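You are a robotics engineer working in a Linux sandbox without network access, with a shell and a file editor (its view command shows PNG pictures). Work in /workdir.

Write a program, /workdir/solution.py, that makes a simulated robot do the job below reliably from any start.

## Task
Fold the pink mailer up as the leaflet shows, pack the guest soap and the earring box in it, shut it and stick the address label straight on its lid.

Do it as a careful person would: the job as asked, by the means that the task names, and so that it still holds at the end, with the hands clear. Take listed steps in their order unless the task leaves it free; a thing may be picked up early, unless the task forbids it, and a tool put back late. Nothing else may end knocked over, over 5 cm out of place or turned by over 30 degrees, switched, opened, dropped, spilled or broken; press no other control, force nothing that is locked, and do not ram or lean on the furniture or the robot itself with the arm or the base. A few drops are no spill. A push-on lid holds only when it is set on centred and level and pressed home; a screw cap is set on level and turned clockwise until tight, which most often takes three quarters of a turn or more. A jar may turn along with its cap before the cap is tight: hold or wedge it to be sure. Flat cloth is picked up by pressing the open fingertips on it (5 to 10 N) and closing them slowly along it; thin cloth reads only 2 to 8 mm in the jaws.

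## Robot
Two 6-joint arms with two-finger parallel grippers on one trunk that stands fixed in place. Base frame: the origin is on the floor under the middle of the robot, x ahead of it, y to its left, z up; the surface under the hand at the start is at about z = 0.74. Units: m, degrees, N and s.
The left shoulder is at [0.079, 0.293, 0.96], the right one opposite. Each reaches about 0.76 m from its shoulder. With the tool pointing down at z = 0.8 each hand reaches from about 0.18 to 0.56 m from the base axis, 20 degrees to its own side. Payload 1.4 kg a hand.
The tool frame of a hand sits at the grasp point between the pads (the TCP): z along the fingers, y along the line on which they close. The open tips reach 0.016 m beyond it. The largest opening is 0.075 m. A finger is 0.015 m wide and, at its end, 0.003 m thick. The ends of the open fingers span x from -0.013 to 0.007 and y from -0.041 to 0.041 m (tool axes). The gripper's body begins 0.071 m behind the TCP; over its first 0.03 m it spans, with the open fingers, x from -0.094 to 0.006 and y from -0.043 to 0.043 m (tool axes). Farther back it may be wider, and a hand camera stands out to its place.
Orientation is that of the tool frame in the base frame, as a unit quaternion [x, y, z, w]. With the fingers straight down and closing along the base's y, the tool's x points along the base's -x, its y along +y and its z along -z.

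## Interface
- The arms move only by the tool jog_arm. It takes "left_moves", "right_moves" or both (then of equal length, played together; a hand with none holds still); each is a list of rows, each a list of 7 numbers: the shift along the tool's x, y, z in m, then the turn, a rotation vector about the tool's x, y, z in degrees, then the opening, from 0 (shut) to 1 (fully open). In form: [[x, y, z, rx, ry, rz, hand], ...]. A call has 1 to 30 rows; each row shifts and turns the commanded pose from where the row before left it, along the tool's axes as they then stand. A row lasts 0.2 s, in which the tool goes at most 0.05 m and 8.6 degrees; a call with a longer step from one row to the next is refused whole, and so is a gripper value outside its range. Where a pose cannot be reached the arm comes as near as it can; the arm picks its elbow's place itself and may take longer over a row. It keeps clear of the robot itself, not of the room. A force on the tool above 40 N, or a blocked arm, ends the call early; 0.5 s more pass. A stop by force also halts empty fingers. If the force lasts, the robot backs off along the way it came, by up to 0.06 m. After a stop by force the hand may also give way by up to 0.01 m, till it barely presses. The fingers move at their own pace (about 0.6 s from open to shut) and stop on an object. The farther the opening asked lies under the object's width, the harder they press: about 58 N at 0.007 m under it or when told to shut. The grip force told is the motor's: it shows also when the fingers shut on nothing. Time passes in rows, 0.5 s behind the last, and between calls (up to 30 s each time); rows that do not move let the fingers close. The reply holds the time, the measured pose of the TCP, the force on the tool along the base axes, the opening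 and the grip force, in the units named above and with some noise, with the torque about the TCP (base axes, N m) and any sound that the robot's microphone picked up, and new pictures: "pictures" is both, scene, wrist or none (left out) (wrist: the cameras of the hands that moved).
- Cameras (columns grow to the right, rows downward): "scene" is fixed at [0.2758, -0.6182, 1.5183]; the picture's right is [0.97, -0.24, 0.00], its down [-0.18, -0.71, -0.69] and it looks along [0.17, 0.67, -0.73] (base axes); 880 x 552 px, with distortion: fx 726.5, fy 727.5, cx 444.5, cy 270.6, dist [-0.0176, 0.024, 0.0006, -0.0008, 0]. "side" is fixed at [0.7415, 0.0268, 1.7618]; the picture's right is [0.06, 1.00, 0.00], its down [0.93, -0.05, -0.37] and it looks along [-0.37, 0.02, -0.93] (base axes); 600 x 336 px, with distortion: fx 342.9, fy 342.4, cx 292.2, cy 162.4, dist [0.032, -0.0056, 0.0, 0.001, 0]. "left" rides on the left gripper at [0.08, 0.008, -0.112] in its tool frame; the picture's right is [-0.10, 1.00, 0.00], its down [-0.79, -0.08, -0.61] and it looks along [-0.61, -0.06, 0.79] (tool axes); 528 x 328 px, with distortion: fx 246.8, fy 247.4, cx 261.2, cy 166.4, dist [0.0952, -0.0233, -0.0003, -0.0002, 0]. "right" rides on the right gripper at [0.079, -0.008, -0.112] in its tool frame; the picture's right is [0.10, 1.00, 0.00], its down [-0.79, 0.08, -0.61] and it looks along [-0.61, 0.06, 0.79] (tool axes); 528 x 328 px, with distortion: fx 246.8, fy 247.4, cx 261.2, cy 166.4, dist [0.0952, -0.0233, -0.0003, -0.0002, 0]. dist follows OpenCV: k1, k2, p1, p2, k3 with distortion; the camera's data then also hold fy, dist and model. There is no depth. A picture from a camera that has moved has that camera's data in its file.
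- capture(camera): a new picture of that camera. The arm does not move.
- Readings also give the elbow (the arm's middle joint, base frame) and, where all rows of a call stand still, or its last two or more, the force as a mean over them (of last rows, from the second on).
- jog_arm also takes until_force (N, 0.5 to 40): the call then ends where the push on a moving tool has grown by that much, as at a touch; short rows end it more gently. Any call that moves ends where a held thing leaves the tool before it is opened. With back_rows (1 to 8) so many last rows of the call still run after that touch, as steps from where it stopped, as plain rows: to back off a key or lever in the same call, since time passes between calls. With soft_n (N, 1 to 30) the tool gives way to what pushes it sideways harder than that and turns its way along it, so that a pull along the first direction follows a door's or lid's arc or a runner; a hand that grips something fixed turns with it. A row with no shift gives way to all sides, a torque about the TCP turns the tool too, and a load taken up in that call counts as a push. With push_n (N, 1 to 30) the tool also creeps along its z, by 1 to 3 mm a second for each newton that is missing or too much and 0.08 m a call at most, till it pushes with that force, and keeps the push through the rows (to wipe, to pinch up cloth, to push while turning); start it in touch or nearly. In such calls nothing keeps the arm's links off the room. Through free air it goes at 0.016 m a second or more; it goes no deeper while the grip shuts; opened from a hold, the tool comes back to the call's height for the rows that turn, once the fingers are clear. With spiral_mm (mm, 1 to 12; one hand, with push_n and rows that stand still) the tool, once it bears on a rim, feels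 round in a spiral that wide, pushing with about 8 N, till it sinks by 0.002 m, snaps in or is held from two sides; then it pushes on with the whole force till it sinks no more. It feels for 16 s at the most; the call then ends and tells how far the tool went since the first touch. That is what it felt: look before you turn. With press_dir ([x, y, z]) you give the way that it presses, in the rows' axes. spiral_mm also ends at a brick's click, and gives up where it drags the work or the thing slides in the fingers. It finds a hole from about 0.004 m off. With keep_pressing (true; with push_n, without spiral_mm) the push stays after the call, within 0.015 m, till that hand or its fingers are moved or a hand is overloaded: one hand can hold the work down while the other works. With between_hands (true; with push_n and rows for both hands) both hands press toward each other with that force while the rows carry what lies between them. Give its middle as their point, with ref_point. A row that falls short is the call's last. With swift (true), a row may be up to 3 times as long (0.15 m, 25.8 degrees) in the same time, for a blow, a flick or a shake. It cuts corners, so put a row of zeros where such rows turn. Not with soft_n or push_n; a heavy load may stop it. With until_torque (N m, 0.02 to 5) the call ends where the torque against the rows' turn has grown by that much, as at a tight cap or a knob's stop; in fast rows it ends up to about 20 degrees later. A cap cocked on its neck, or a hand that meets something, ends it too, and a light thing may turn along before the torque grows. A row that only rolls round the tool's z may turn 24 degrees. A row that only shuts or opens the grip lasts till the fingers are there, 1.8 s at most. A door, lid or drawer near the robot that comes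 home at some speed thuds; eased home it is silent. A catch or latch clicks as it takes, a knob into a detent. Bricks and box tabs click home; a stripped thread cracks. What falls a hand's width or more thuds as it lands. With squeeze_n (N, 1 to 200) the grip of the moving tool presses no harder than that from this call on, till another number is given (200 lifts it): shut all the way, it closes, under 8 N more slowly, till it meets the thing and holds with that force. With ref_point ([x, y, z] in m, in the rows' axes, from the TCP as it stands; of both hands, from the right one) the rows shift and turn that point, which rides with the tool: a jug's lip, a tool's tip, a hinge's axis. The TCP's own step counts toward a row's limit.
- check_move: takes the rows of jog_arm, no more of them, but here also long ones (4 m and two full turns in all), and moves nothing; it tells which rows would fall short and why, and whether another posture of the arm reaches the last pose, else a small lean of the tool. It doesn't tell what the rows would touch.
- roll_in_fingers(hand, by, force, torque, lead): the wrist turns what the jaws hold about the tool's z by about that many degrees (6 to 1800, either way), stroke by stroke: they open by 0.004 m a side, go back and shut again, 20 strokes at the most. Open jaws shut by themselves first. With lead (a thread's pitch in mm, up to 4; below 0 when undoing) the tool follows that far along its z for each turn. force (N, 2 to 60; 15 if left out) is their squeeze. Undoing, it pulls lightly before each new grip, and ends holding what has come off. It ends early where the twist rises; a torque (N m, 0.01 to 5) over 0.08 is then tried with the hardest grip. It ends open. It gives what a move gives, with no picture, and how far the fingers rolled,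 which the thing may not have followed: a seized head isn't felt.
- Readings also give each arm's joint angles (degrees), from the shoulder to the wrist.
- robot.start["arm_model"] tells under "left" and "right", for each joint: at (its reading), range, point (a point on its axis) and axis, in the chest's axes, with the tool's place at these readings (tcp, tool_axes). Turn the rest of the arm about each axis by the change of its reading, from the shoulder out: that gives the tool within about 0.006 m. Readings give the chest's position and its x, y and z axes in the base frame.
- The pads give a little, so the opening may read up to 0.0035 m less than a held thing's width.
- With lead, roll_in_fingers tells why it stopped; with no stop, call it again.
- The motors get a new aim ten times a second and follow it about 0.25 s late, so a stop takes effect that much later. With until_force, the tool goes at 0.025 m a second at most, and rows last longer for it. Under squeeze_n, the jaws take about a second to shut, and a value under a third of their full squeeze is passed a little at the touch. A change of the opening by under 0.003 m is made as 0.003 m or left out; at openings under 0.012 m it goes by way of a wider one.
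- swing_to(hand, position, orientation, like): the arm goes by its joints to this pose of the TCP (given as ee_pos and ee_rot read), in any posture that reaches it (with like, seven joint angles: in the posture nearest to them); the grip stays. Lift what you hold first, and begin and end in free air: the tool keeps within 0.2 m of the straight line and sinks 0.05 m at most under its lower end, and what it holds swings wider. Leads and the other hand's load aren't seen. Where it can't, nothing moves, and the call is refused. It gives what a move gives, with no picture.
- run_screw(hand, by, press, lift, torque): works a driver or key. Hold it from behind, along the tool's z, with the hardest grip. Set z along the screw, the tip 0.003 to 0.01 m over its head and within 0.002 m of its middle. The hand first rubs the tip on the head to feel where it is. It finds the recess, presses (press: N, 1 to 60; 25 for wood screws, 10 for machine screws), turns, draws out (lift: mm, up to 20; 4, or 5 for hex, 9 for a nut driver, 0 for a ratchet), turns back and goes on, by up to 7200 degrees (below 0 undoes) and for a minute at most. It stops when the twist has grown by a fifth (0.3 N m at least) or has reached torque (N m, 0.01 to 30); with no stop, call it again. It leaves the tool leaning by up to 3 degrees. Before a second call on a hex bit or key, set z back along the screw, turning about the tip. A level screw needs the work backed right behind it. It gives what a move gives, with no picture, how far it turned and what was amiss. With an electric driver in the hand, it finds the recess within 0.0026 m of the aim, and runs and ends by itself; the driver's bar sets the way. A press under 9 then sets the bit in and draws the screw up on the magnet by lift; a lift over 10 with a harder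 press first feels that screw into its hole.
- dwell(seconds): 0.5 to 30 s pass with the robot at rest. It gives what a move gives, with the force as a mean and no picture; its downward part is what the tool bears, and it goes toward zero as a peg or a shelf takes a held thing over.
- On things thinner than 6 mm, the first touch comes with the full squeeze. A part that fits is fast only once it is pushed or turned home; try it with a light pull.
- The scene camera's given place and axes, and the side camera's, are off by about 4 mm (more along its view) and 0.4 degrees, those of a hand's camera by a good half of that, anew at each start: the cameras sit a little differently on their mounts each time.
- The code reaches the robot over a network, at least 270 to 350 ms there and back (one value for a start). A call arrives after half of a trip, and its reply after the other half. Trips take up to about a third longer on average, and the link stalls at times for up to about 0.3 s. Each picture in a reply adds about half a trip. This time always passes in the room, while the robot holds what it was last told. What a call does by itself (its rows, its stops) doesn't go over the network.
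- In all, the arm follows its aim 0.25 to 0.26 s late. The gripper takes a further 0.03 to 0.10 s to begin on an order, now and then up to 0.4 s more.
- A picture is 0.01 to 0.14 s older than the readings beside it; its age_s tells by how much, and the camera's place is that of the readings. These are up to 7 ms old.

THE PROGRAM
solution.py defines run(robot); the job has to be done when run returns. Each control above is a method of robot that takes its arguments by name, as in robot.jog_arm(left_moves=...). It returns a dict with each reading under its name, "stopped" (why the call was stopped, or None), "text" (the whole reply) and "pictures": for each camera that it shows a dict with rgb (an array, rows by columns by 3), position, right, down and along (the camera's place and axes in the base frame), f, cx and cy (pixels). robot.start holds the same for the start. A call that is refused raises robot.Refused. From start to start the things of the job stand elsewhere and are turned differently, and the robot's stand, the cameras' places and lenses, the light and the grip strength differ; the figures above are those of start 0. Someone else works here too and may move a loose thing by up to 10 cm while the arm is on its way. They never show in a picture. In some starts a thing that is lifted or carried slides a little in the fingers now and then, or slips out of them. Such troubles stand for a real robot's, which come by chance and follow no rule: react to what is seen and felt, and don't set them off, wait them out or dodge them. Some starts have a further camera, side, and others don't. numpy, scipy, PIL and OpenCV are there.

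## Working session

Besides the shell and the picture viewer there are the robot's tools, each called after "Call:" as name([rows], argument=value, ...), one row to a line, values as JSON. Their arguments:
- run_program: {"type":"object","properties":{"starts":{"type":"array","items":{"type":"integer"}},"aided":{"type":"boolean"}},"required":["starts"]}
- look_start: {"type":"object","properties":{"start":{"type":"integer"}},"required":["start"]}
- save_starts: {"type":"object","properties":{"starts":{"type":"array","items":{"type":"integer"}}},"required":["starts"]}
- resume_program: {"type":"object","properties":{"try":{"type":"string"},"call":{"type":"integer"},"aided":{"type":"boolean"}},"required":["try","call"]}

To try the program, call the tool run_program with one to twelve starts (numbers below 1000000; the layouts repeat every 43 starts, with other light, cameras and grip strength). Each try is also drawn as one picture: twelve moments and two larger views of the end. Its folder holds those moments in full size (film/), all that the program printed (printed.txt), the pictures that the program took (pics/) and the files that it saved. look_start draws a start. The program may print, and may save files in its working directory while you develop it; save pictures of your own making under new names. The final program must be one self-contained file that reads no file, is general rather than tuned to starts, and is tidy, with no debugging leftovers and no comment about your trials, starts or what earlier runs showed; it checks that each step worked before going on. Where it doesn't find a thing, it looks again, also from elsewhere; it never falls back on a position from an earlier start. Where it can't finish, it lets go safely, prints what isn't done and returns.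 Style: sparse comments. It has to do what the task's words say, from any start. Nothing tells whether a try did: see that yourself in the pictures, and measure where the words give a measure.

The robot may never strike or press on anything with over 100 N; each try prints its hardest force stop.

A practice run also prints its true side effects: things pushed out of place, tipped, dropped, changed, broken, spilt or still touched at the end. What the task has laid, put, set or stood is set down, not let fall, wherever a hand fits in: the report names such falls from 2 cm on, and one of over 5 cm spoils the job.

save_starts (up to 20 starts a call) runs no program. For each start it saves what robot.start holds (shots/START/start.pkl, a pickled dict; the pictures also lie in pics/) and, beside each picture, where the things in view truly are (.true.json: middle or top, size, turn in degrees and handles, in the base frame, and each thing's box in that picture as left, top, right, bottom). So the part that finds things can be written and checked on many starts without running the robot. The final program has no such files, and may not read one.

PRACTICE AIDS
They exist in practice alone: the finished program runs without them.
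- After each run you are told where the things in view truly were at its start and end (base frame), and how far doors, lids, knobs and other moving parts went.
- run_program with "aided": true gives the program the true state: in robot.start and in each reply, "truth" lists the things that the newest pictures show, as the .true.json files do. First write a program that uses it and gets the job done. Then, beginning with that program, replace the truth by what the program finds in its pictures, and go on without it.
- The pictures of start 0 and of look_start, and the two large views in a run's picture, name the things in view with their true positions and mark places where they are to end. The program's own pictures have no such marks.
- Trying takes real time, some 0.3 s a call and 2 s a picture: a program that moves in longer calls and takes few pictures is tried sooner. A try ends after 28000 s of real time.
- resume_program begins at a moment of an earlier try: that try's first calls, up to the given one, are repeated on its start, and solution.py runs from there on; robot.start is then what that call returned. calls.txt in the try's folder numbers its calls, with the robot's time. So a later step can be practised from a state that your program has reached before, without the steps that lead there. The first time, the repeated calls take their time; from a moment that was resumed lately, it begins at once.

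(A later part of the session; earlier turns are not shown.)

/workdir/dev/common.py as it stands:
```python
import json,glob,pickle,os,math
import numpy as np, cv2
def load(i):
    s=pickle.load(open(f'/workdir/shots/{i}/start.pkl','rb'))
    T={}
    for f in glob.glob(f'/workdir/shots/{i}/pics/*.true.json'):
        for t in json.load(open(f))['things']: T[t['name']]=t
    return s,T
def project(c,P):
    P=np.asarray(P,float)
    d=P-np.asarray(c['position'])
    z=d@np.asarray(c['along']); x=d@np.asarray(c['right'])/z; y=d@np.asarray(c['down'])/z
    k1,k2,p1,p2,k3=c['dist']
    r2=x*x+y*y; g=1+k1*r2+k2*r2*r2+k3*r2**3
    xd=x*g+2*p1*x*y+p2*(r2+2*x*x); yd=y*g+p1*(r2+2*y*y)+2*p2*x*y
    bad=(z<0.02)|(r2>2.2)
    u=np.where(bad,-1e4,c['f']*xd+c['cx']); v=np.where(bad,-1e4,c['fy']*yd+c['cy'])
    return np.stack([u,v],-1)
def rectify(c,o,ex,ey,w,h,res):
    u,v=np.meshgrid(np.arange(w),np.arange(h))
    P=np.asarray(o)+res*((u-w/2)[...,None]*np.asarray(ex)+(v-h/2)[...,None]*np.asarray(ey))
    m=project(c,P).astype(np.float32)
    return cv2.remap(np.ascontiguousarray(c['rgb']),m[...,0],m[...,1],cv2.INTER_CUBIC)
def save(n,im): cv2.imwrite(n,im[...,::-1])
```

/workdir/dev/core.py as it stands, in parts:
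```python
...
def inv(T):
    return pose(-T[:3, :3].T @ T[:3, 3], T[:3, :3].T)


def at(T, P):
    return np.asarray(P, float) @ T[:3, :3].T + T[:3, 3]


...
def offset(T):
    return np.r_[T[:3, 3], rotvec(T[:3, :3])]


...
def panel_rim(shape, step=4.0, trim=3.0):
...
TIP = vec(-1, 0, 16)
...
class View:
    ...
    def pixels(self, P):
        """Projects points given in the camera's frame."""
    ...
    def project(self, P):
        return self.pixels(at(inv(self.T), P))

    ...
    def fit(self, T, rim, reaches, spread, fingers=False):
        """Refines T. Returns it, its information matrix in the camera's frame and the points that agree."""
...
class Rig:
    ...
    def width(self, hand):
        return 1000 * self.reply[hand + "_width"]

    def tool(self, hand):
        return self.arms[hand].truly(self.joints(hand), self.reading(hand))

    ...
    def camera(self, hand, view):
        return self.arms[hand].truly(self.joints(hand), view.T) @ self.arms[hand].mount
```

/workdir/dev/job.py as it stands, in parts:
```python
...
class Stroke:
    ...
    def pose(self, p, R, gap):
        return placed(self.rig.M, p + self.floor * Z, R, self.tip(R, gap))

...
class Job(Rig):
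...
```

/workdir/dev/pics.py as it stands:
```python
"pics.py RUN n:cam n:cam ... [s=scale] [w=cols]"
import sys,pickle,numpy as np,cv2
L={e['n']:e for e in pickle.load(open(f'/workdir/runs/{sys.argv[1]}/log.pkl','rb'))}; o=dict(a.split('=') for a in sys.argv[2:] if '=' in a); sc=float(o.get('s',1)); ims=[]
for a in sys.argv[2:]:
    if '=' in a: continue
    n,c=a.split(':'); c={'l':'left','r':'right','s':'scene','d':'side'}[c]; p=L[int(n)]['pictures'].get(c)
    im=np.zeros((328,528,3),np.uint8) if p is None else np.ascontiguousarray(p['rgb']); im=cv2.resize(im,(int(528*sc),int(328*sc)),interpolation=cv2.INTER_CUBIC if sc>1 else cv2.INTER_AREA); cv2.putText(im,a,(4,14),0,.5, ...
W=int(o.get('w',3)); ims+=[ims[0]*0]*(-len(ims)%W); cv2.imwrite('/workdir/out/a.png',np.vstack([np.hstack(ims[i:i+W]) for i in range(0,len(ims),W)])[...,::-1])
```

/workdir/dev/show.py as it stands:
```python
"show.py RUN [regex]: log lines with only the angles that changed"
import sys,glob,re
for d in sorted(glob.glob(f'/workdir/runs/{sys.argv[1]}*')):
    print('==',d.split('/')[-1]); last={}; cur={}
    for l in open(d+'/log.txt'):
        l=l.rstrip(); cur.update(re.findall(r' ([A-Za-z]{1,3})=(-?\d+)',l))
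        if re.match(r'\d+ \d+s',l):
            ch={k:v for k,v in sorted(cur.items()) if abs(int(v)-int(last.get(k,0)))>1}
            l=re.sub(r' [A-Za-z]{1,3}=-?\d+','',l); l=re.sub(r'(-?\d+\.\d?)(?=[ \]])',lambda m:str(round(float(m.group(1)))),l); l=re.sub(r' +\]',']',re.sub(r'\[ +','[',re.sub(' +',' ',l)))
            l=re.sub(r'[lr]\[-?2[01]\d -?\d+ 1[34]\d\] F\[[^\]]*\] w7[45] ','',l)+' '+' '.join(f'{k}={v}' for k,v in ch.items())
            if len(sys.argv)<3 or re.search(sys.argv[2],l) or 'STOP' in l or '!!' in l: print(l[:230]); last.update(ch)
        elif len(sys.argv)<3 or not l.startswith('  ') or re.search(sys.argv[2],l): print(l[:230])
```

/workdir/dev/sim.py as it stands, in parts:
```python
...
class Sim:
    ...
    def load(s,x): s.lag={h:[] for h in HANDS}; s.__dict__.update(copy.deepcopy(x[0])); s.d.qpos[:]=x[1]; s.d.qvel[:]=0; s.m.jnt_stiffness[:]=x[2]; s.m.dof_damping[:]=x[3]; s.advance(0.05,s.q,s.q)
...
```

Call:
run_program(starts=[20,4,38,33], aided=true)

```text
start 20: the program ran to its end; ended at 77 s after 28 calls; force stops 0; side effects: none; picture: runs/028_start20/film.png
truly, at the start (base frame, m): pink mailer middle [0.438, 0.045, 0.741], turned -86.0 degrees; guest soap middle [0.679, 0.22, 0.749], turned 51.0 degrees; pink mailer inside top [0.442, 0.046, 0.743], turned -86.0 degrees; earring box middle [0.375, 0.306, 0.749], turned -77.0 degrees; address label middle [0.61, -0.24, 0.815], turned -64.0 degrees; pink mailer right front ear middle [0.365, -0.073, 0.741], turned to -0.0 degrees (shut 90.0, open 0.0); pink mailer front wall middle [0.356, 0.04, 0.741], turned to 0.0 degrees (shut 90.0, open 0.0); pink mailer left front ear middle [0.349, 0.152, 0.741], turned to -0.0 degrees (shut 90.0,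 open 0.0); pink mailer left inner wall middle [0.424, 0.236, 0.741], turned to -0.0 degrees (shut 90.0, open 0.0); pink mailer left wall top middle [0.426, 0.203, 0.741], turned to -0.0 degrees (shut 90.0, open 0.0); pink mailer left outer wall middle [0.429, 0.169, 0.741], turned to -0.0 degrees (shut 90.0, open 0.0); pink mailer right outer wall middle [0.446, -0.078, 0.741], turned to -0.0 degrees (shut 90.0, open 0.0); pink mailer right wall top middle [0.449, -0.112, 0.741], turned to -0.0 degrees (shut 90.0, open 0.0); pink mailer right inner wall middle [0.451, -0.145, 0.741], turned to -0.0 degrees (shut 90.0, open 0.0); pink mailer left back ear middle [0.51, 0.163, 0.741], turned to 0.0 degrees (shut 90.0, open 0.0); pink mailer right back ear middle [0.526, -0.061, 0.741], turned to 0.0 degrees (shut 90.0, open 0.0)
truly, at the end (base frame, m): pink mailer middle [0.372, 0.188, 0.742], turned -69.0 degrees; guest soap middle [0.683, 0.23, 0.749], turned 40.0 degrees; pink mailer inside top [0.375, 0.189, 0.743], turned -69.0 degrees; earring box middle [0.316, 0.43, 0.749], turned -74.0 degrees; address label middle [0.484, 0.024, 0.819], turned -96.0 degrees; pink mailer left back ear middle [0.407, 0.321, 0.742], turned to 0.0 degrees (shut 90.0, open 0.0); pink mailer back wall middle [0.449, 0.217, 0.742], turned to 0.2 degrees (shut 90.0, open 0.0); pink mailer left outer wall middle [0.328, 0.304, 0.742], turned to 0.0 degrees (shut 90.0, open 0.0); pink mailer left wall top middle [0.316, 0.335, 0.742], turned to -0.0 degrees (shut 90.0, open 0.0); pink mailer left lid wing middle [0.487, 0.343, 0.742], turned to 0.0 degrees (shut 90.0, open 0.0); pink mailer lid middle [0.524, 0.245, 0.742], turned to 0.0 degrees (shut 90.0, open 0.0); pink mailer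 left front ear middle [0.257, 0.264, 0.742], turned to 0.0 degrees (shut 90.0, open 0.0); pink mailer left inner wall middle [0.304, 0.366, 0.742], turned to -0.0 degrees (shut 90.0, open 0.0); pink mailer front wall middle [0.295, 0.159, 0.742], turned to -0.0 degrees (shut 90.0, open 0.0); pink mailer right back ear middle [0.487, 0.111, 0.742], turned to 0.6 degrees (shut 90.0, open 0.0); pink mailer right inner wall middle [0.439, 0.009, 0.742], turned to -0.0 degrees (shut 90.0, open 0.0)
truly, parts that move: pink mailer right front ear turns from 90 (shut) to 0 (open) degrees: -0 at the start, -0 to -0 on the way, 0 at the end; pink mailer front wall turns from 90 (shut) to 0 (open) degrees: 0 at the start, 0 to 0 on the way, -0 at the end; pink mailer left front ear turns from 90 (shut) to 0 (open) degrees: -0 at the start, -0 to -0 on the way, 0 at the end; pink mailer left inner wall turns from 90 (shut) to 0 (open) degrees: -0 at the start, -0 to -0 on the way, -0 at the end; pink mailer left wall top turns from 90 (shut) to 0 (open) degrees: -0 at the start, -0 to -0 on the way, -0 at the end; pink mailer left outer wall turns from 90 (shut) to 0 (open) degrees: -0 at the start, -0 to -0 on the way, 0 at the end; pink mailer right outer wall turns from 90 (shut) to 0 (open) degrees: -0 at the start, -0 to -0 on the way, -0 at the end; pink mailer right wall top turns from 90 (shut) to 0 (open) degrees: -0 at the start, -0.2 to 0.1 on the way, -0.1 at the end

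start 4: the program ran to its end; ended at 43 s after 13 calls; force stops 1, the hardest at 40 N; side effects: order label feed tipped; order label feed is still touched; order label is still touched; picture: runs/028_start4/film.png
truly, at the start (base frame, m): pink mailer middle [0.468, 0.057, 0.741], turned -105.0 degrees; guest soap middle [0.55, 0.389, 0.749], turned 145.0 degrees; pink mailer inside top [0.472, 0.056, 0.743], turned -105.0 degrees; earring box middle [0.404, 0.296, 0.749], turned -113.0 degrees; address label middle [0.543, -0.255, 0.815], turned -104.0 degrees; pink mailer left front ear middle [0.418, 0.186, 0.741], turned to -0.0 degrees (shut 90.0, open 0.0); pink mailer right front ear middle [0.362, -0.031, 0.741], turned to -0.0 degrees (shut 90.0, open 0.0); pink mailer front wall middle [0.389, 0.078, 0.741], turned to 0.0 degrees (shut 90.0, open 0.0); pink mailer left outer wall middle [0.499, 0.177, 0.741], turned to -0.0 degrees (shut 90.0, open 0.0); pink mailer left wall top middle [0.508, 0.21, 0.741], turned to -0.0 degrees (shut 90.0, open 0.0); pink mailer left inner wall middle [0.516, 0.242, 0.741], turned to -0.0 degrees (shut 90.0, open 0.0); pink mailer right inner wall middle [0.42, -0.127, 0.741], turned to -0.0 degrees (shut 90.0, open 0.0); pink mailer right wall top middle [0.429, -0.095, 0.741], turned to -0.0 degrees (shut 90.0, open 0.0); pink mailer right outer wall middle [0.437, -0.063, 0.741], turned to -0.0 degrees (shut 90.0, open 0.0); pink mailer left back ear middle [0.574, 0.146, 0.741], turned to 0.0 degrees (shut 90.0, open 0.0); pink mailer right back ear middle [0.518, -0.072, 0.741], turned to 0.0 degrees (shut 90.0, open 0.0)
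truly, at the end (base frame, m): pink mailer middle [0.465, 0.116, 0.742], turned -106.0 degrees; guest soap middle [0.55, 0.389, 0.749], turned 145.0 degrees; pink mailer inside top [0.469, 0.115, 0.743], turned -106.0 degrees; earring box middle [0.403, 0.303, 0.749], turned -107.0 degrees; address label middle [0.516, -0.036, 0.838], turned -134.0 degrees; pink mailer right outer wall middle [0.432, -0.003, 0.742], turned to -0.0 degrees (shut 90.0, open 0.0); pink mailer left front ear middle [0.418, 0.246, 0.742], turned to 0.0 degrees (shut 90.0, open 0.0); pink mailer right back ear middle [0.513, -0.014, 0.742], turned to 0.0 degrees (shut 90.0, open 0.0); pink mailer right wall top middle [0.423, -0.036, 0.742], turned to 0.0 degrees (shut 90.0, open 0.0); pink mailer left outer wall middle [0.499, 0.236, 0.742], turned to -0.0 degrees (shut 90.0, open 0.0); label feeder middle [0.533, -0.091, 0.808], turned -134.0 degrees; pink mailer left wall top middle [0.508, 0.269, 0.742], turned to -0.0 degrees (shut 90.0, open 0.0); pink mailer right inner wall middle [0.414, -0.067, 0.742], turned to 0.0 degrees (shut 90.0, open 0.0); pink mailer left inner wall middle [0.517, 0.3, 0.742], turned to 0.0 degrees (shut 90.0, open 0.0); pink mailer right front ear middle [0.358, 0.03, 0.742], turned to 0.0 degrees (shut 90.0, open 0.0); pink mailer back wall middle [0.545, 0.094, 0.742], turned to -0.0 degrees (shut 90.0, open 0.0)
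truly, parts that move: pink mailer left front ear turns from 90 (shut) to 0 (open) degrees: -0 at the start, -0 to -0 on the way, 0 at the end; pink mailer right front ear turns from 90 (shut) to 0 (open) degrees: -0 at the start, -0 to -0 on the way, 0 at the end; pink mailer front wall turns from 90 (shut) to 0 (open) degrees: 0 at the start, 0 to 0 on the way, 0 at the end; pink mailer left outer wall turns from 90 (shut) to 0 (open) degrees: -0 at the start, -0 to -0 on the way, -0 at the end; pink mailer left wall top turns from 90 (shut) to 0 (open) degrees: -0 at the start, -0 to -0 on the way, -0 at the end; pink mailer left inner wall turns from 90 (shut) to 0 (open) degrees: -0 at the start, -0 to -0 on the way, 0 at the end; pink mailer right inner wall turns from 90 (shut) to 0 (open) degrees: -0 at the start, -0 to -0 on the way, 0 at the end; pink mailer right wall top turns from 90 (shut) to 0 (open) degrees: -0 at the start, -0 to -0 on the way, 0 at the end

start 38: the program ran to its end; ended at 41 s after 13 calls; force stops 1, the hardest at 60 N; side effects: order label feed is still touched; order label is still touched; picture: runs/028_start38/film.png
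truly, at the start (base frame, m): pink mailer middle [0.406, -0.068, 0.741], turned -104.0 degrees; guest soap middle [0.48, 0.338, 0.749], turned 26.0 degrees; pink mailer inside top [0.41, -0.069, 0.743], turned -104.0 degrees; earring box middle [0.352, 0.186, 0.749], turned -13.0 degrees; address label middle [0.466, -0.411, 0.815], turned -104.0 degrees; pink mailer right outer wall middle [0.375, -0.188, 0.741], turned to -0.0 degrees (shut 90.0, open 0.0); pink mailer right wall top middle [0.367, -0.221, 0.741], turned to -0.0 degrees (shut 90.0, open 0.0); pink mailer right front ear middle [0.3, -0.157, 0.741], turned to -0.0 degrees (shut 90.0, open 0.0); pink mailer right inner wall middle [0.359, -0.253, 0.741], turned to -0.0 degrees (shut 90.0, open 0.0); pink mailer right back ear middle [0.456, -0.197, 0.741], turned to 0.0 degrees (shut 90.0, open 0.0); pink mailer left inner wall middle [0.454, 0.117, 0.741], turned to -0.0 degrees (shut 90.0, open 0.0); pink mailer left front ear middle [0.357, 0.061, 0.741], turned to -0.0 degrees (shut 90.0, open 0.0); pink mailer front wall middle [0.327, -0.048, 0.741], turned to 0.0 degrees (shut 90.0, open 0.0); pink mailer left wall top middle [0.446, 0.085, 0.741], turned to -0.0 degrees (shut 90.0, open 0.0); pink mailer back wall middle [0.486, -0.089, 0.741], turned to -0.0 degrees (shut 90.0, open 0.0); pink mailer left outer wall middle [0.437, 0.052, 0.741], turned to -0.0 degrees (shut 90.0, open 0.0)
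truly, at the end (base frame, m): pink mailer middle [0.411, 0.039, 0.742], turned -99.0 degrees; guest soap middle [0.48, 0.338, 0.749], turned 26.0 degrees; pink mailer inside top [0.415, 0.038, 0.743], turned -99.0 degrees; earring box middle [0.35, 0.213, 0.749], turned -9.0 degrees; address label middle [0.453, -0.122, 0.835], turned -128.0 degrees; label feeder middle [0.481, -0.168, 0.802], turned -128.0 degrees; pink mailer right wall top middle [0.386, -0.117, 0.742], turned to 0.0 degrees (shut 90.0, open 0.0); pink mailer right outer wall middle [0.392, -0.084, 0.742], turned to -0.0 degrees (shut 90.0, open 0.0); pink mailer right inner wall middle [0.381, -0.15, 0.742], turned to 0.0 degrees (shut 90.0, open 0.0); pink mailer right back ear middle [0.473, -0.085, 0.742], turned to -0.0 degrees (shut 90.0, open 0.0); pink mailer left front ear middle [0.35, 0.163, 0.742], turned to 0.0 degrees (shut 90.0, open 0.0); pink mailer left outer wall middle [0.431, 0.161, 0.742], turned to -0.0 degrees (shut 90.0, open 0.0); pink mailer front wall middle [0.331, 0.052, 0.742], turned to -0.0 degrees (shut 90.0, open 0.0); pink mailer right front ear middle [0.314, -0.06, 0.742], turned to 0.0 degrees (shut 90.0, open 0.0); pink mailer left wall top middle [0.436, 0.195, 0.742], turned to -0.0 degrees (shut 90.0, open 0.0); pink mailer left back ear middle [0.509, 0.137, 0.742], turned to 0.0 degrees (shut 90.0, open 0.0)
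truly, parts that move: pink mailer right outer wall turns from 90 (shut) to 0 (open) degrees: -0 at the start, -0 to -0 on the way, -0 at the end; pink mailer right wall top turns from 90 (shut) to 0 (open) degrees: -0 at the start, -0 to -0 on the way, 0 at the end; pink mailer right front ear turns from 90 (shut) to 0 (open) degrees: -0 at the start, -0 to -0 on the way, 0 at the end; pink mailer right inner wall turns from 90 (shut) to 0 (open) degrees: -0 at the start, -0 to -0 on the way, 0 at the end; pink mailer right back ear turns from 90 (shut) to 0 (open) degrees: 0 at the start, 0 to 0 on the way, -0 at the end; pink mailer left inner wall turns from 90 (shut) to 0 (open) degrees: -0 at the start, -0 to -0 on the way, -0 at the end; pink mailer left front ear turns from 90 (shut) to 0 (open) degrees: -0 at the start, -0 to -0 on the way, 0 at the end; pink mailer front wall turns from 90 (shut) to 0 (open) degrees: 0 at the start, 0 to 0 on the way, -0 at the end

start 33: the program ran to its end; ended at 76 s after 28 calls; force stops 0; side effects: none; picture: runs/028_start33/film.png
truly, at the start (base frame, m): pink mailer middle [0.454, -0.019, 0.741], turned -108.0 degrees; guest soap middle [0.618, 0.146, 0.749], turned 142.0 degrees; pink mailer inside top [0.458, -0.02, 0.743], turned -108.0 degrees; earring box middle [0.434, 0.263, 0.749], turned 1.0 degrees; address label middle [0.415, -0.459, 0.815], turned -81.0 degrees; pink mailer left front ear middle [0.412, 0.113, 0.741], turned to -0.0 degrees (shut 90.0, open 0.0); pink mailer front wall middle [0.377, 0.006, 0.741], turned to 0.0 degrees (shut 90.0, open 0.0); pink mailer right front ear middle [0.343, -0.101, 0.741], turned to -0.0 degrees (shut 90.0, open 0.0); pink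 mailer left outer wall middle [0.493, 0.099, 0.741], turned to -0.0 degrees (shut 90.0, open 0.0); pink mailer left wall top middle [0.503, 0.131, 0.741], turned to -0.0 degrees (shut 90.0, open 0.0); pink mailer right wall top middle [0.406, -0.169, 0.741], turned to -0.0 degrees (shut 90.0, open 0.0); pink mailer right inner wall middle [0.396, -0.201, 0.741], turned to -0.0 degrees (shut 90.0, open 0.0); pink mailer right outer wall middle [0.416, -0.137, 0.741], turned to -0.0 degrees (shut 90.0, open 0.0); pink mailer left inner wall middle [0.513, 0.163, 0.741], turned to -0.0 degrees (shut 90.0, open 0.0); pink mailer left back ear middle [0.566, 0.063, 0.741], turned to 0.0 degrees (shut 90.0, open 0.0); pink mailer right back ear middle [0.497, -0.151, 0.741], turned to 0.0 degrees (shut 90.0, open 0.0)
truly, at the end (base frame, m): pink mailer middle [0.454, -0.017, 0.742], turned -108.0 degrees; guest soap middle [0.618, 0.146, 0.749], turned 142.0 degrees; pink mailer inside top [0.458, -0.018, 0.743], turned -108.0 degrees; earring box middle [0.434, 0.263, 0.749], turned 1.0 degrees; address label middle [0.445, -0.023, 0.744], turned -66.0 degrees; pink mailer right inner wall middle [0.395, -0.198, 0.742], turned to -0.0 degrees (shut 90.0, open 0.0); pink mailer right wall top middle [0.405, -0.167, 0.742], turned to -0.0 degrees (shut 90.0, open 0.0); pink mailer left front ear middle [0.413, 0.115, 0.742], turned to 0.0 degrees (shut 90.0, open 0.0); pink mailer right outer wall middle [0.415, -0.135, 0.742], turned to 0.0 degrees (shut 90.0, open 0.0); pink mailer left inner wall middle [0.514, 0.165, 0.742], turned to -0.0 degrees (shut 90.0, open 0.0); pink mailer left wall top middle [0.503, 0.133, 0.742], turned to -0.0 degrees (shut 90.0, open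 0.0); pink mailer right back ear middle [0.496, -0.149, 0.742], turned to 0.0 degrees (shut 90.0, open 0.0); pink mailer left outer wall middle [0.493, 0.101, 0.742], turned to 0.0 degrees (shut 90.0, open 0.0); pink mailer right front ear middle [0.342, -0.099, 0.742], turned to 0.0 degrees (shut 90.0, open 0.0); pink mailer right lid wing middle [0.576, -0.167, 0.742], turned to 0.0 degrees (shut 90.0, open 0.0); pink mailer front wall middle [0.376, 0.009, 0.742], turned to 0.0 degrees (shut 90.0, open 0.0)
truly, parts that move: pink mailer left front ear turns from 90 (shut) to 0 (open) degrees: -0 at the start, -0 to -0 on the way, 0 at the end; pink mailer front wall turns from 90 (shut) to 0 (open) degrees: 0 at the start, 0 to 0 on the way, 0 at the end; pink mailer right front ear turns from 90 (shut) to 0 (open) degrees: -0 at the start, -0 to -0 on the way, 0 at the end; pink mailer left outer wall turns from 90 (shut) to 0 (open) degrees: -0 at the start, -0 to -0 on the way, 0 at the end; pink mailer left wall top turns from 90 (shut) to 0 (open) degrees: -0 at the start, -0 to -0 on the way, -0 at the end; pink mailer right wall top turns from 90 (shut) to 0 (open) degrees: -0 at the start, -0 to -0 on the way, -0 at the end; pink mailer right inner wall turns from 90 (shut) to 0 (open) degrees: -0 at the start, -0 to -0 on the way, -0 at the end; pink mailer right outer wall turns from 90 (shut) to 0 (open) degrees: -0 at the start, -0 to -0 on the way, 0 at the end
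```

```bash
cd /workdir; python3 dev/show.py 028 script | cut -c1-170; python3 dev/pics.py 028_start33 5:r 6:r 7:r 8:r 9:r 10:r 11:r 12:r 13:r 15:r 16:r 17:r 18:r 19:r 20:r 21:r s=0.75 w=4
```

```text
== 028_start20
5 17s script:15 r[3 -24 134] F[-3 -9 -2] w75 M(-323,-30,-23) 
6 23s script:16 r[1 -56 72] F[-3 -2 3] w26 M(-323,-30,-23) 
7 25s script:17 r[0 -18 78] F[-2 -3 2] w26 M(-323,-30,-23) 
8 28s script:18 r[0 -18 79] F[0 -6 4] w0 M(-323,-30,-23) label(0,0,78,-0,t0) 
9 30s script:19 r[2 -20 80] F[4 9 -7] w0 M(-323,-30,-23) label(-0,-1,78,-1,t0) 
10 32s script:19 r[2 -28 82] F[0 12 -10] w0 M(-323,-30,-23) label(-1,-9,79,-1,t0) 
11 35s script:19 r[1 -45 84] F[1 9 -15] w0 M(-323,-30,-23) label(-2,-26,80,-2,t0) 
12 38s script:19 r[0 -49 102] F[3 7 -18] w0 M(-323,-30,-23) label(-2,-31,95,-2,t9) 
13 42s script:21 r[22 -6 89] F[3 -19 12] w0 M(-131,42,-27) soap(35,305,10,87,t0) box(-349,174,10,-31,t0) label(46,11,89,-43,t11) 
14 44s script:22 r[19 -2 83] F[4 -21 15] w0 M(-135,46,-26) box(-356,176,10,-30,t0) label(45,15,85,-45,t7) 
15 47s script:22 r[18 2 79] F[2 -20 16] w0 M(-138,50,-25) box(-359,177,10,-29,t0) label(45,18,83,-47,t5) 
16 49s script:22 r[18 5 77] F[2 -23 16] w0 M(-139,51,-24) soap(35,305,10,86,t0) box(-362,177,10,-28,t0) label(44,20,81,-48,t3) 
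17 52s script:23 l[-29 20 5] F[-5 -1 11] w0 M(-140,52,-24) box(-363,177,10,-28,t0) label(43,21,81,-48,t3) 
18 54s script:24 r[1 -17 16] F[0 0 -1] w10 M(-140,52,-24) label(47,19,80,-50,t2) 
19 56s script:25 r[1 -28 14] F[-1 2 -3] w10 M(-140,52,-24) 
20 59s script:25 r[0 -51 14] F[-1 1 -3] w10 M(-140,52,-24) 
21 61s script:25 r[2 -78 12] F[-1 2 3] w10 M(-140,52,-24) 
22 63s script:26 r[71 -76 73] F[-1 0 -4] w10 M(-140,52,-24) 
23 66s script:27 l[-22 22 66] F[0 -1 -2] w0 M(-140,52,-24) 
24 69s script:28 l[0 -27 5] F[-1 -1 15] w0 M(-140,52,-24) 
28 76s script:29 M(-140,52,-24) 
wall 399
== 028_start33
5 17s script:15 r[3 -24 133] F[-3 -2 0] w75 M(-427,103,-27) 
6 22s script:16 r[34 -52 76] F[0 -1 3] w26 M(-427,103,-27) 
7 24s script:17 r[14 -20 72] F[5 0 -3] w26 M(-427,103,-27) 
8 27s script:18 r[14 -18 77] F[3 0 1] w0 M(-427,103,-27) label(-2,-9,84,1,t65) 
9 29s script:19 r[15 -20 83] F[-2 0 -2] w0 M(-427,103,-27) label(-3,-6,89,1,t53) 
10 31s script:19 r[15 -27 94] F[1 1 -4] w0 M(-427,103,-27) label(-3,-13,100,1,t53) 
11 34s script:19 r[15 -35 115] F[1 0 -2] w0 M(-427,103,-27) label(-2,-22,121,1,t53) 
12 36s script:19 r[15 -36 145] F[1 1 -2] w0 M(-427,103,-27) label(-2,-22,151,1,t53) 
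13 40s script:21 r[15 -23 57] F[0 -2 4] w0 M(1,-4,-33) label(-2,-8,59,3,t46) 
14 43s script:22 r[15 -21 33] F[0 0 3] w0 M(1,-4,-33) label(-2,-8,35,3,t46) 
15 45s script:22 r[15 -21 21] F[0 -1 4] w0 M(-0,-5,-33) label(-1,-9,28,3,t43) 
16 47s script:22 r[14 -19 12] F[1 -2 5] w0 M(-1,-4,-33) label(-2,-6,22,3,t37) 
17 51s script:23 l[-29 19 5] F[-1 -1 12] w0 M(-1,-4,-33) label(-2,-7,22,2,t36) 
18 53s script:24 r[15 -19 13] F[-1 1 -5] w10 M(-1,-4,-33) label(-0,-5,11,8,t6) 
19 55s script:25 r[21 -29 11] F[-1 1 -2] w10 M(-1,-4,-33) label(1,-9,9,9,t0) 
20 57s script:25 r[33 -49 11] F[0 1 -3] w10 M(-1,-4,-33) label(2,-10,4,9,t0) 
21 60s script:25 r[47 -72 12] F[-1 0 4] w10 M(-1,-4,-33) 
22 62s script:26 r[118 -70 74] F[-1 0 -5] w10 M(-1,-4,-33) 
23 64s script:27 l[-24 22 63] F[-1 -1 -2] w0 M(-1,-4,-33) 
24 67s script:28 l[2 -29 6] F[-1 -2 15] w0 M(-1,-4,-33) 
28 75s script:29 M(-1,-4,-33) 
wall 388
== 028_start38
5 18s script:15 r[2 -25 134] F[-1 -4 0] w75 M(-320,-132,0) 
6 22s script:16 r[13 -56 71] F[-1 1 3] w26 M(-320,-132,0) 
7 24s script:17 r[3 -20 77] F[0 -3 2] w26 M(-320,-132,0) 
8 27s script:18 r[3 -19 81] F[3 -13 10] w0 M(-320,-132,0) label(-0,1,81,0,t0) 
9 29s script:19 r[5 -20 82] F[0 11 -8] w0 M(-320,-132,0) label(-0,0,81,0,t0) 
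10 31s script:19 r[7 -31 84] F[-1 9 -13] w0 M(-320,-132,0) label(3,-12,82,-1,t0) 
11 34s script:19 r[9 -53 88] F[1 7 -17] w0 M(-320,-132,0) label(5,-34,84,-1,t1) 
12 36s script:19 r[10 -57 113] F[1 2 -16] w0 M(-320,-132,0) label(7,-39,103,-1,t13) 
13 40s script:21 r[33 -4 98] F[5 -2 -3] w0 M(-79,72,-44) box(-262,116,9,46,t0) label(71,7,95,-72,t30) STOP row 14 (right hand): the force on the tool passed its limit at 
Traceback (most recent call last):
  File "solution.py", line 21, in script
core.Blocked: stopped in row 14 (right hand): the force on the tool passed its limit at 60 N (the readings are from after the stop); the commanded pose is now the measure

wall 181
== 028_start4
5 18s script:15 r[1 -20 135] F[2 -6 -1] w75 M(-283,-153,-2) 
6 23s script:16 r[0 -57 70] F[0 0 4] w26 M(-283,-153,-2) 
7 26s script:17 r[2 -18 80] F[0 -2 2] w26 M(-283,-153,-2) 
8 29s script:18 r[1 -19 77] F[0 -1 -1] w0 M(-283,-153,-2) label(0,-0,80,-0,t0) 
9 31s script:19 r[0 -24 78] F[-3 11 -9] w0 M(-283,-153,-2) label(1,-4,80,-0,t0) 
10 33s script:19 r[2 -33 79] F[-1 9 -11] w0 M(-283,-153,-2) label(3,-14,80,1,t0) 
11 36s script:19 r[6 -51 81] F[0 7 -17] w1 M(-283,-153,-2) label(7,-32,81,1,t0) 
12 39s script:19 r[7 -58 101] F[-1 5 -18] w2 M(-283,-153,-2) label(9,-40,98,-0,t10) 
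13 42s script:21 r[36 -18 102] F[-1 0 -4] w0 M(-47,36,-61) box(-221,126,9,-61,t0) label(99,-30,96,-88,t44) STOP row 13 (right hand): the force on the tool passed its limi
Traceback (most recent call last):
  File "solution.py", line 21, in script
core.Blocked: stopped in row 13 (right hand): the force on the tool passed its limit at 40 N (the readings are from after the stop); the commanded pose is now the measure

wall 178
```

View /workdir/out/a.png

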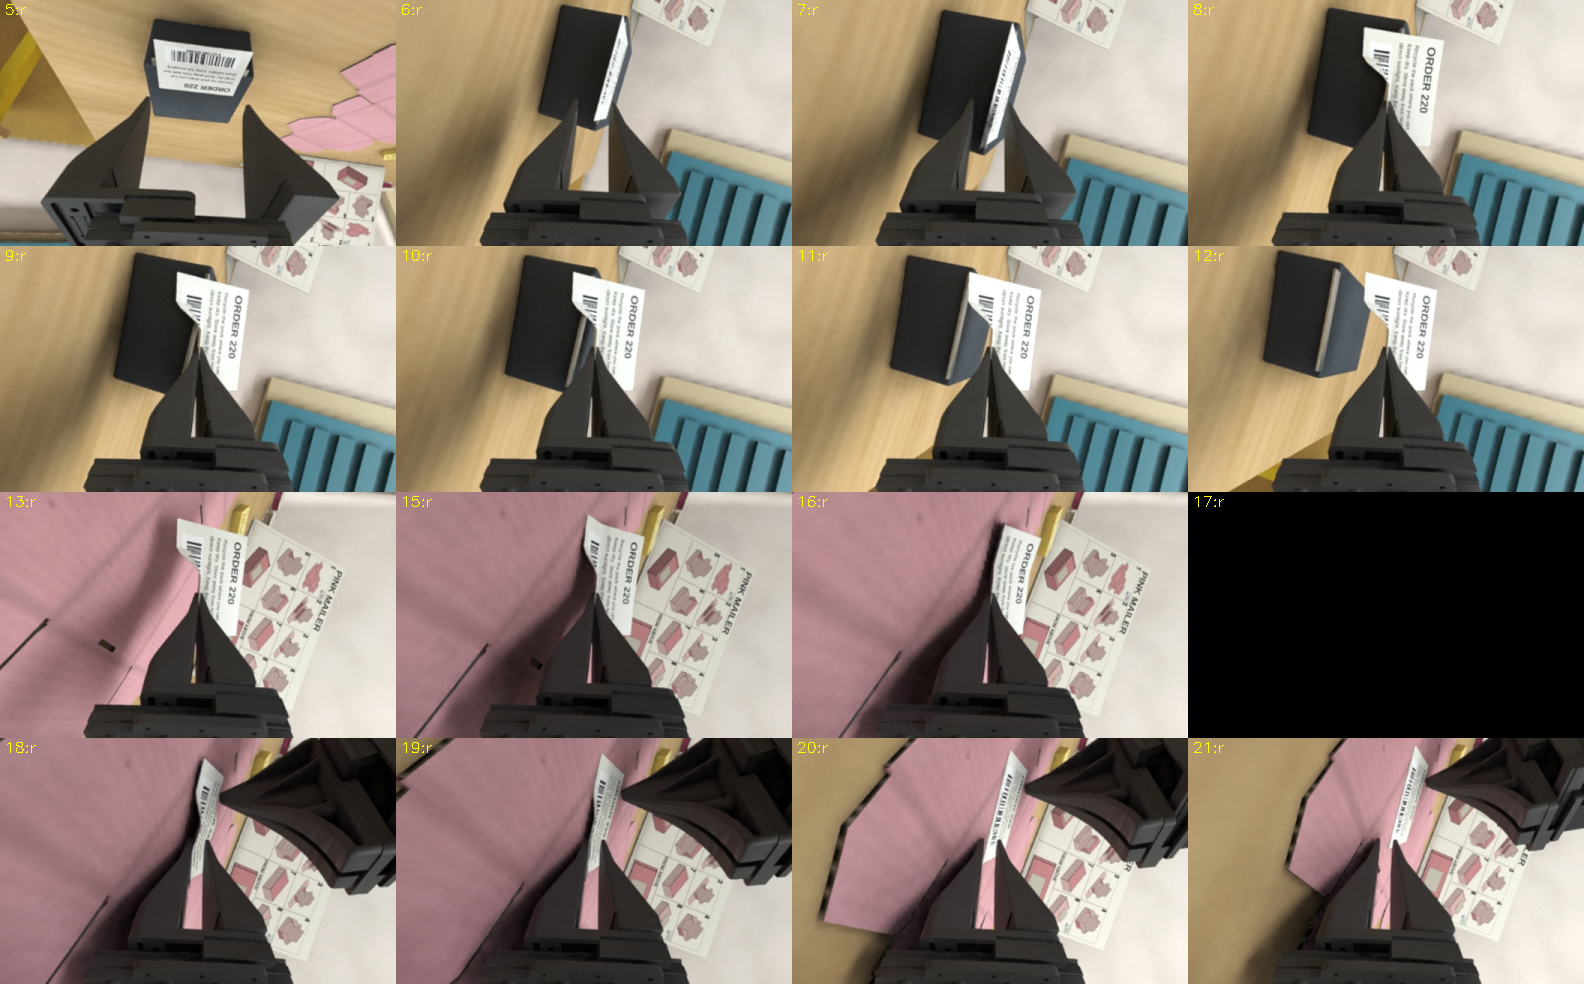

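```bash
cd /workdir; python3 - <<'E'
import pickle,numpy as np,cv2
ims=[]
for r,ns in (('20',(7,8,9,12)),('4',(7,8,9,12)),('33',(7,8,11,12))):
    L={e['n']:e for e in pickle.load(open(f'/workdir/runs/028_start{r}/log.pkl','rb'))}
    for n in ns:
        im=np.ascontiguousarray(L[n]['pictures']['right']['rgb'])[10:210,160:360]; im=(255*(im/255.)**0.6).astype(np.uint8); im=cv2.resize(im,(400,400),interpolation=cv2.INTER_CUBIC); cv2.putText(im,f'{r}:{n}',(4,14),0,.5,(255,255,0),1); ims.append(im)
    print(r,[(n,L[n]['right_width'],L[n]['right_grasp_force']) for n in range(8,13)],[t for t in L[12]['truth'] if 'label' in t['name']])
cv2.imwrite('out/a.png',np.vstack([np.hstack(ims[i:i+4]) for i in range(0,12,4)])[...,::-1])
E
```

```text
20 [(8, 0.0002, 55.3), (9, 0.0002, 55.0), (10, 0.0002, 55.1), (11, 0.0002, 55.3), (12, 0.0002, 55.2)] [{'name': 'address label', 'centre': [0.581, -0.252, 0.835], 'size': [0.09, 0.066, 0.0], 'yaw': -66.0, 'tilt': 9, 'foot_top_z': [0.826, 0.843]}, {'name': 'label feeder', 'centre': [0.621, -0.234, 0.786], 'size': [0.12, 0.118, 0.075], 'yaw': -66.0, 'tilt': 9, 'foot_top_z': [0.74, 0.833]}]
4 [(8, 0.0004, 20.3), (9, 0.0004, 20.2), (10, 0.0004, 20.9), (11, 0.0009, 23.3), (12, 0.0015, 26.9)] [{'name': 'address label', 'centre': [0.502, -0.254, 0.838], 'size': [0.09, 0.066, 0.0], 'yaw': -104.0, 'tilt': 10, 'foot_top_z': [0.827, 0.848]}, {'name': 'label feeder', 'centre': [0.543, -0.265, 0.787], 'size': [0.12, 0.118, 0.075], 'yaw': -104.0, 'tilt': 10, 'foot_top_z': [0.74, 0.834]}]
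33 [(8, 0.0003, 50.3), (9, 0.0003, 50.0), (10, 0.0003, 49.5), (11, 0.0003, 49.5), (12, 0.0003, 49.8)] [{'name': 'address label', 'centre': [0.393, -0.46, 0.891], 'size': [0.09, 0.066, 0.0], 'yaw': -80.0, 'tilt': 53, 'foot_top_z': [0.857, 0.924]}, {'name': 'label feeder', 'centre': [0.465, -0.452, 0.777], 'size': [0.12, 0.118, 0.075], 'yaw': -81.0, 'tilt': 0, 'foot_top_z': [0.74, 0.815]}]
```

View /workdir/out/a.png

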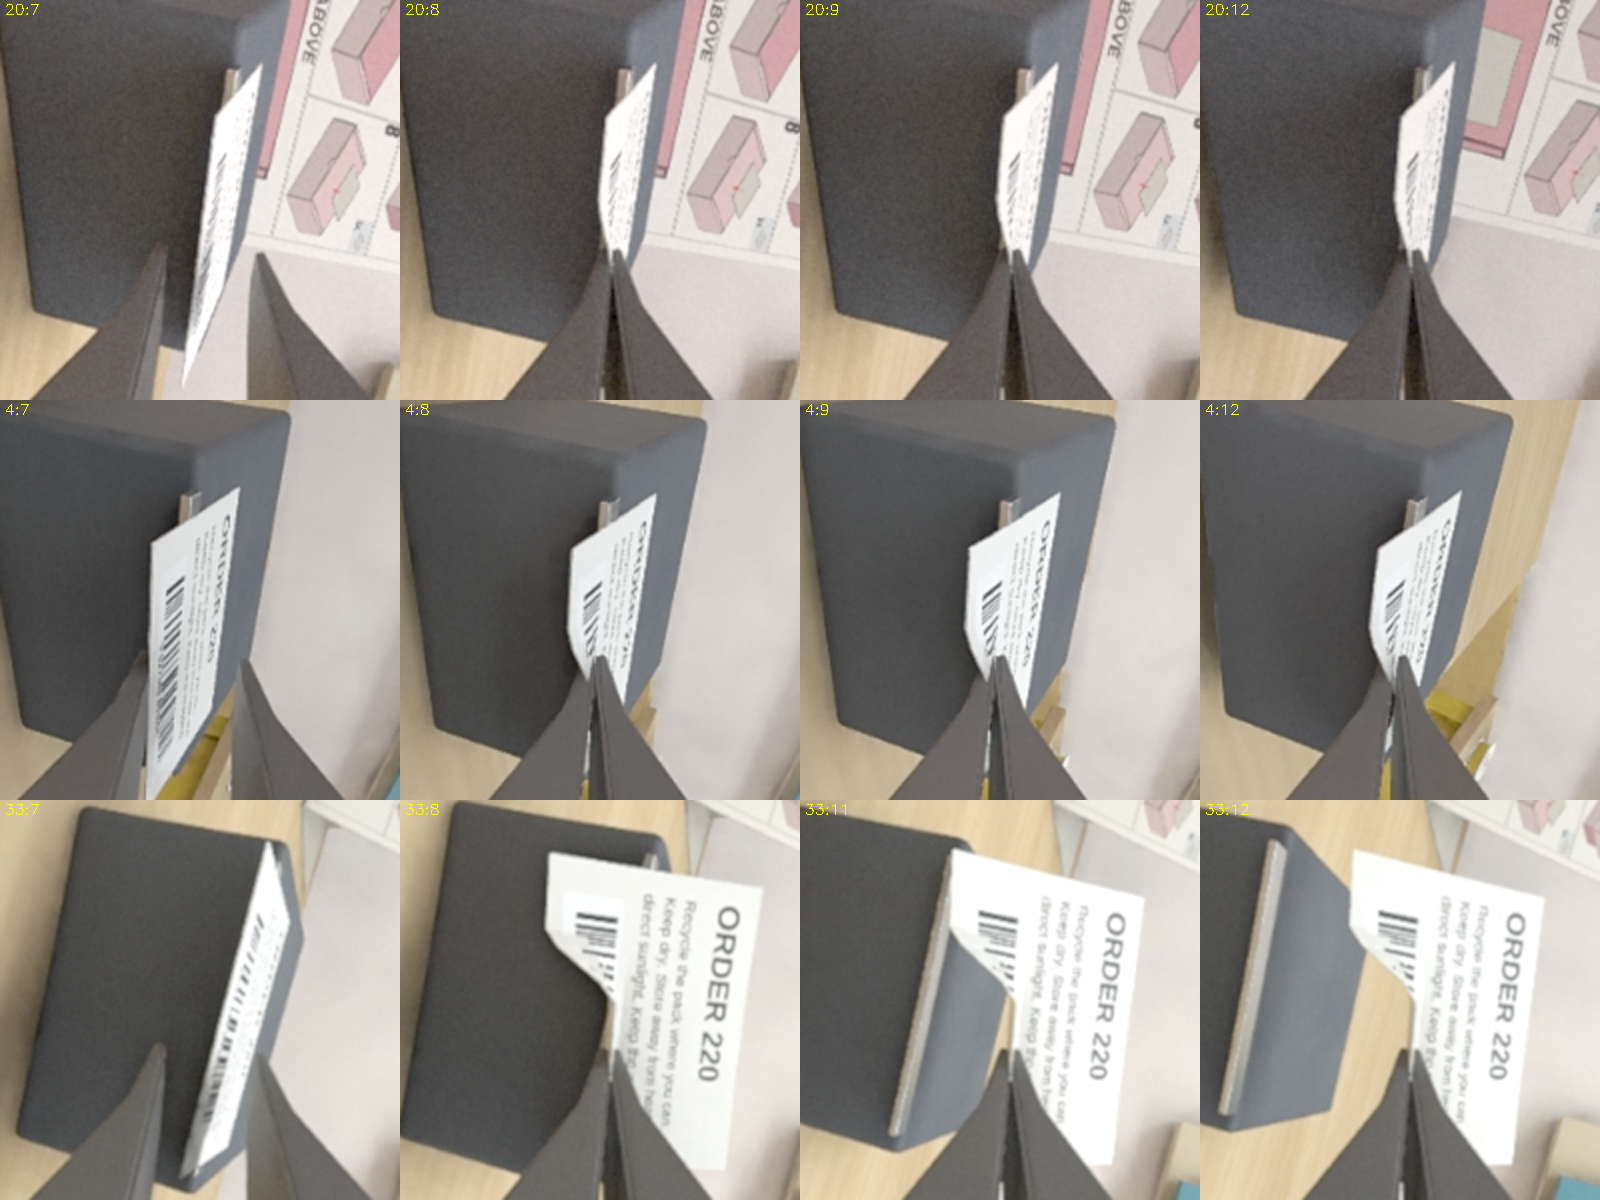

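```bash
cd /workdir; cat > /tmp/r.py <<'E'
import sys; sys.path.insert(0,'/workdir/dev')
from harness import *
from job import *
rim=panel_rim([(-45,-33),(45,-33),(45,33),(-45,33)]); rim[:,0,2]=0
ims=[]
for r in ('20','4','38','33'):
    L={e['n']:e for e in pickle.load(open(f'/workdir/runs/028_start{r}/log.pkl','rb'))}
    S=pickle.load(open(f'/workdir/runs/028_start{r}/states.pkl','rb'))
    j=Job.__new__(Job); j.__dict__.update(pickle.loads(S[5])); j.reply=L[5]
    v=View(L[5]['pictures']['right']); v.T=j.camera('right',v); v.pink=v.log.min(2); v.dark=-9
    T0=inv(v.T)@j.M@pose((0,0,75.3))
    T,info,good=v.fit(T0,rim,(22,12,6,3,3),[15]*3+[2]*3); P=v.T@T
    print(r,good.sum(),len(good),'label in assumed frame',offset(inv(j.M)@P))
    for n in (7,8):
        j.reply=L[n]; print('   tip',n,at(inv(P)@j.tool('right'),TIP))
    im=v.rgb.copy(); im=cv2.resize(im,None,fx=2,fy=2,interpolation=cv2.INTER_CUBIC)
    for u in v.pixels(at(T,rim[:,0])): cv2.circle(im,tuple((2*u+.5).astype(int)),1,(255,0,0),-1)
    ims.append(im[:400,300:750])
cv2.imwrite('out/a.png',np.hstack(ims)[...,::-1])
E
python3 /tmp/r.py
```

```text
20 75 76 label in assumed frame [-2.4  1.2 77.7  0.7  0.1 -0.2]
   tip 7 [  2.1 -19.6   0.3]
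   tip 8 [  2.  -18.9   1.2]
4 76 76 label in assumed frame [ 4.6 -3.3 74.8  0.6 -0.4 -0.9]
   tip 7 [ -2.7 -14.6   5.7]
   tip 8 [ -3.8 -15.4   2.1]
38 75 76 label in assumed frame [ 0.1  1.4 76.6  1.  -0.2  0.6]
   tip 7 [  2.3 -20.9   1.1]
   tip 8 [  2.5 -20.1   4.2]
33 75 76 label in assumed frame [ 0.6 -3.2 75.2  0.7 -0.  -0.5]
   tip 7 [ 13.8 -16.7  -3.3]
   tip 8 [ 13.7 -14.5   1.9]
```

View /workdir/out/a.png

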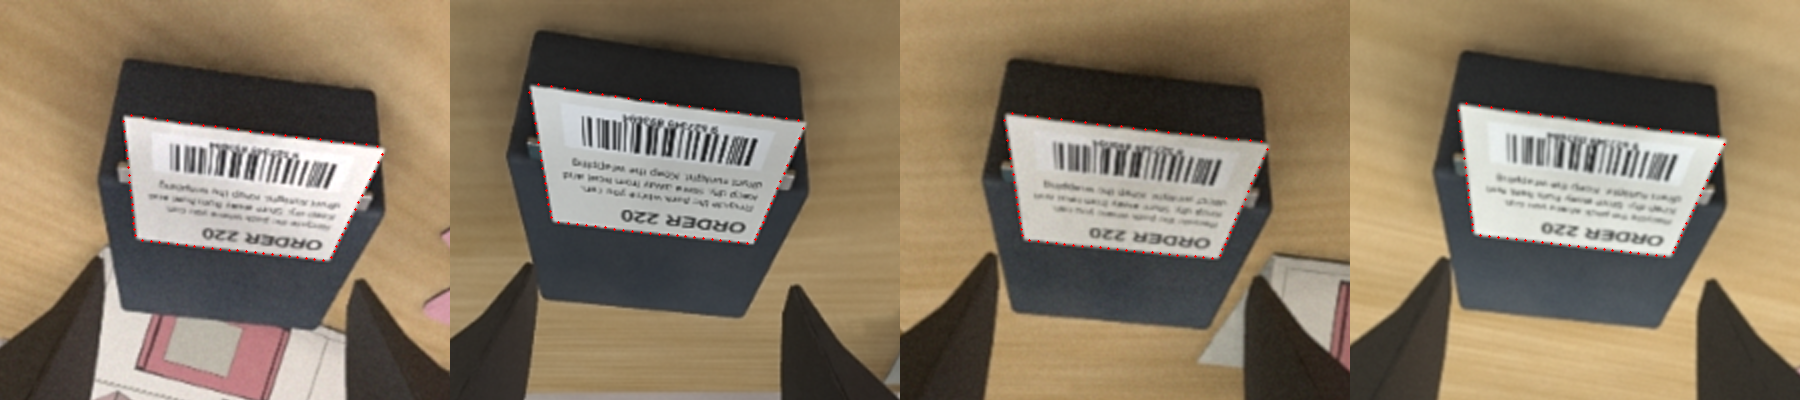

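```bash
cd /workdir; cat > /tmp/r.py <<'E'
import sys; sys.path.insert(0,'/workdir/dev')
from harness import *
from job import *
rim=panel_rim([(-45,-33),(45,-33),(45,33),(-45,33)],3); rim[:,0,2]=0
ims=[]
for r in ('20','4','38','33'):
    L={e['n']:e for e in pickle.load(open(f'/workdir/runs/028_start{r}/log.pkl','rb'))}
    S=pickle.load(open(f'/workdir/runs/028_start{r}/states.pkl','rb'))
    j=Job.__new__(Job); j.__dict__.update(pickle.loads(S[5])); P=j.M@pose((0,0,75.3)); row=[]
    for n in (5,6,7,8):
        j.reply=L[n]; v=View(L[n]['pictures']['right']); v.T=j.camera('right',v); v.pink=v.log.min(2); v.dark=-9
        T=inv(v.T)@P
        if n<8: T,info,good=v.fit(T,rim,(22,12,6,3,3) if n==5 else (10,6,4,3,3),[8]*3+[2]*3); 
        Q=v.T@T; print(r,n,good.sum(),'moved',offset(inv(P)@Q),'tip',at(inv(Q)@j.tool('right'),TIP)); P=Q
        if n>6:
            im=(255*(v.rgb/255.)**0.6).astype(np.uint8); im=cv2.resize(im,None,fx=3,fy=3,interpolation=cv2.INTER_CUBIC)
            for u in v.pixels(at(T,rim[:,0])): cv2.circle(im,tuple((3*u+1).astype(int)),1,(255,0,0),-1)
            for y,c in ((-10,(0,255,0)),(-20,(0,128,255))):
                for u in v.pixels(at(T,[(x,y,0) for x in range(-50,51,5)])): cv2.circle(im,tuple((3*u+1).astype(int)),1,c,-1)
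            for s in (1,-1): cv2.circle(im,tuple((3*v.project(at(j.tool('right'),(5.4,s*(j.width('right')/2+1.2),16)))+1).astype(int)),3,(255,255,0),1)
            row.append(im[60:600,600:990])
    ims.append(np.vstack(row))
cv2.imwrite('out/a.png',np.hstack(ims)[...,::-1])
E
python3 /tmp/r.py
```

```text
20 5 99 moved [-2.4  1.3  2.3  0.7  0.1 -0.2] tip [  5.7 -24.4  57. ]
20 6 81 moved [-0.4 -9.6  0.8 -0.3 -0.  -0.3] tip [  4.4 -48.1  -5.7]
20 7 91 moved [-0.9 11.1 -1.2  0.1  0.3  1.6] tip [  2.9 -21.2   0.9]
20 8 91 moved [0. 0. 0. 0. 0. 0.] tip [  2.9 -20.4   1.7]
4 5 99 moved [ 4.6 -3.4 -0.5  0.6 -0.4 -0.9] tip [ -3.3 -16.3  60.1]
4 6 87 moved [-0.3 -6.9  2.2 -0.1  0.6 -0.3] tip [ -3.2 -46.9  -6.4]
4 7 98 moved [ 1.2  4.2 -2.  -0.5 -0.6 -0.2] tip [ -3.5 -11.9   5.2]
4 8 98 moved [-0. -0. -0.  0.  0.  0.] tip [ -4.5 -12.8   1.7]
38 5 99 moved [ 0.1  1.4  1.3  1.  -0.2  0.6] tip [  2.2 -25.4  57.3]
38 6 81 moved [ 2.4 -1.2  1.5  0.3 -0.3  0.1] tip [  9.7 -56.2  -6.2]
38 7 88 moved [-2.1 -0.2 -0.9 -0.7 -0.1  0.3] tip [  1.8 -19.6   0.4]
38 8 88 moved [0. 0. 0. 0. 0. 0.] tip [  2.  -18.8   3.6]
33 5 98 moved [ 0.6 -3.2 -0.1  0.7 -0.  -0.5] tip [  2.3 -20.4  57.8]
33 6 99 moved [-0.8 -3.9 -0.2 -0.4 -0.   0.3] tip [ 34.1 -44.8   1. ]
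33 7 95 moved [-0.7  1.8  0.8 -0.1 -0.3 -0.3] tip [ 15.3 -14.6  -4.1]
33 8 95 moved [-0.  0.  0.  0.  0.  0.] tip [ 15.2 -12.4   1.1]
```

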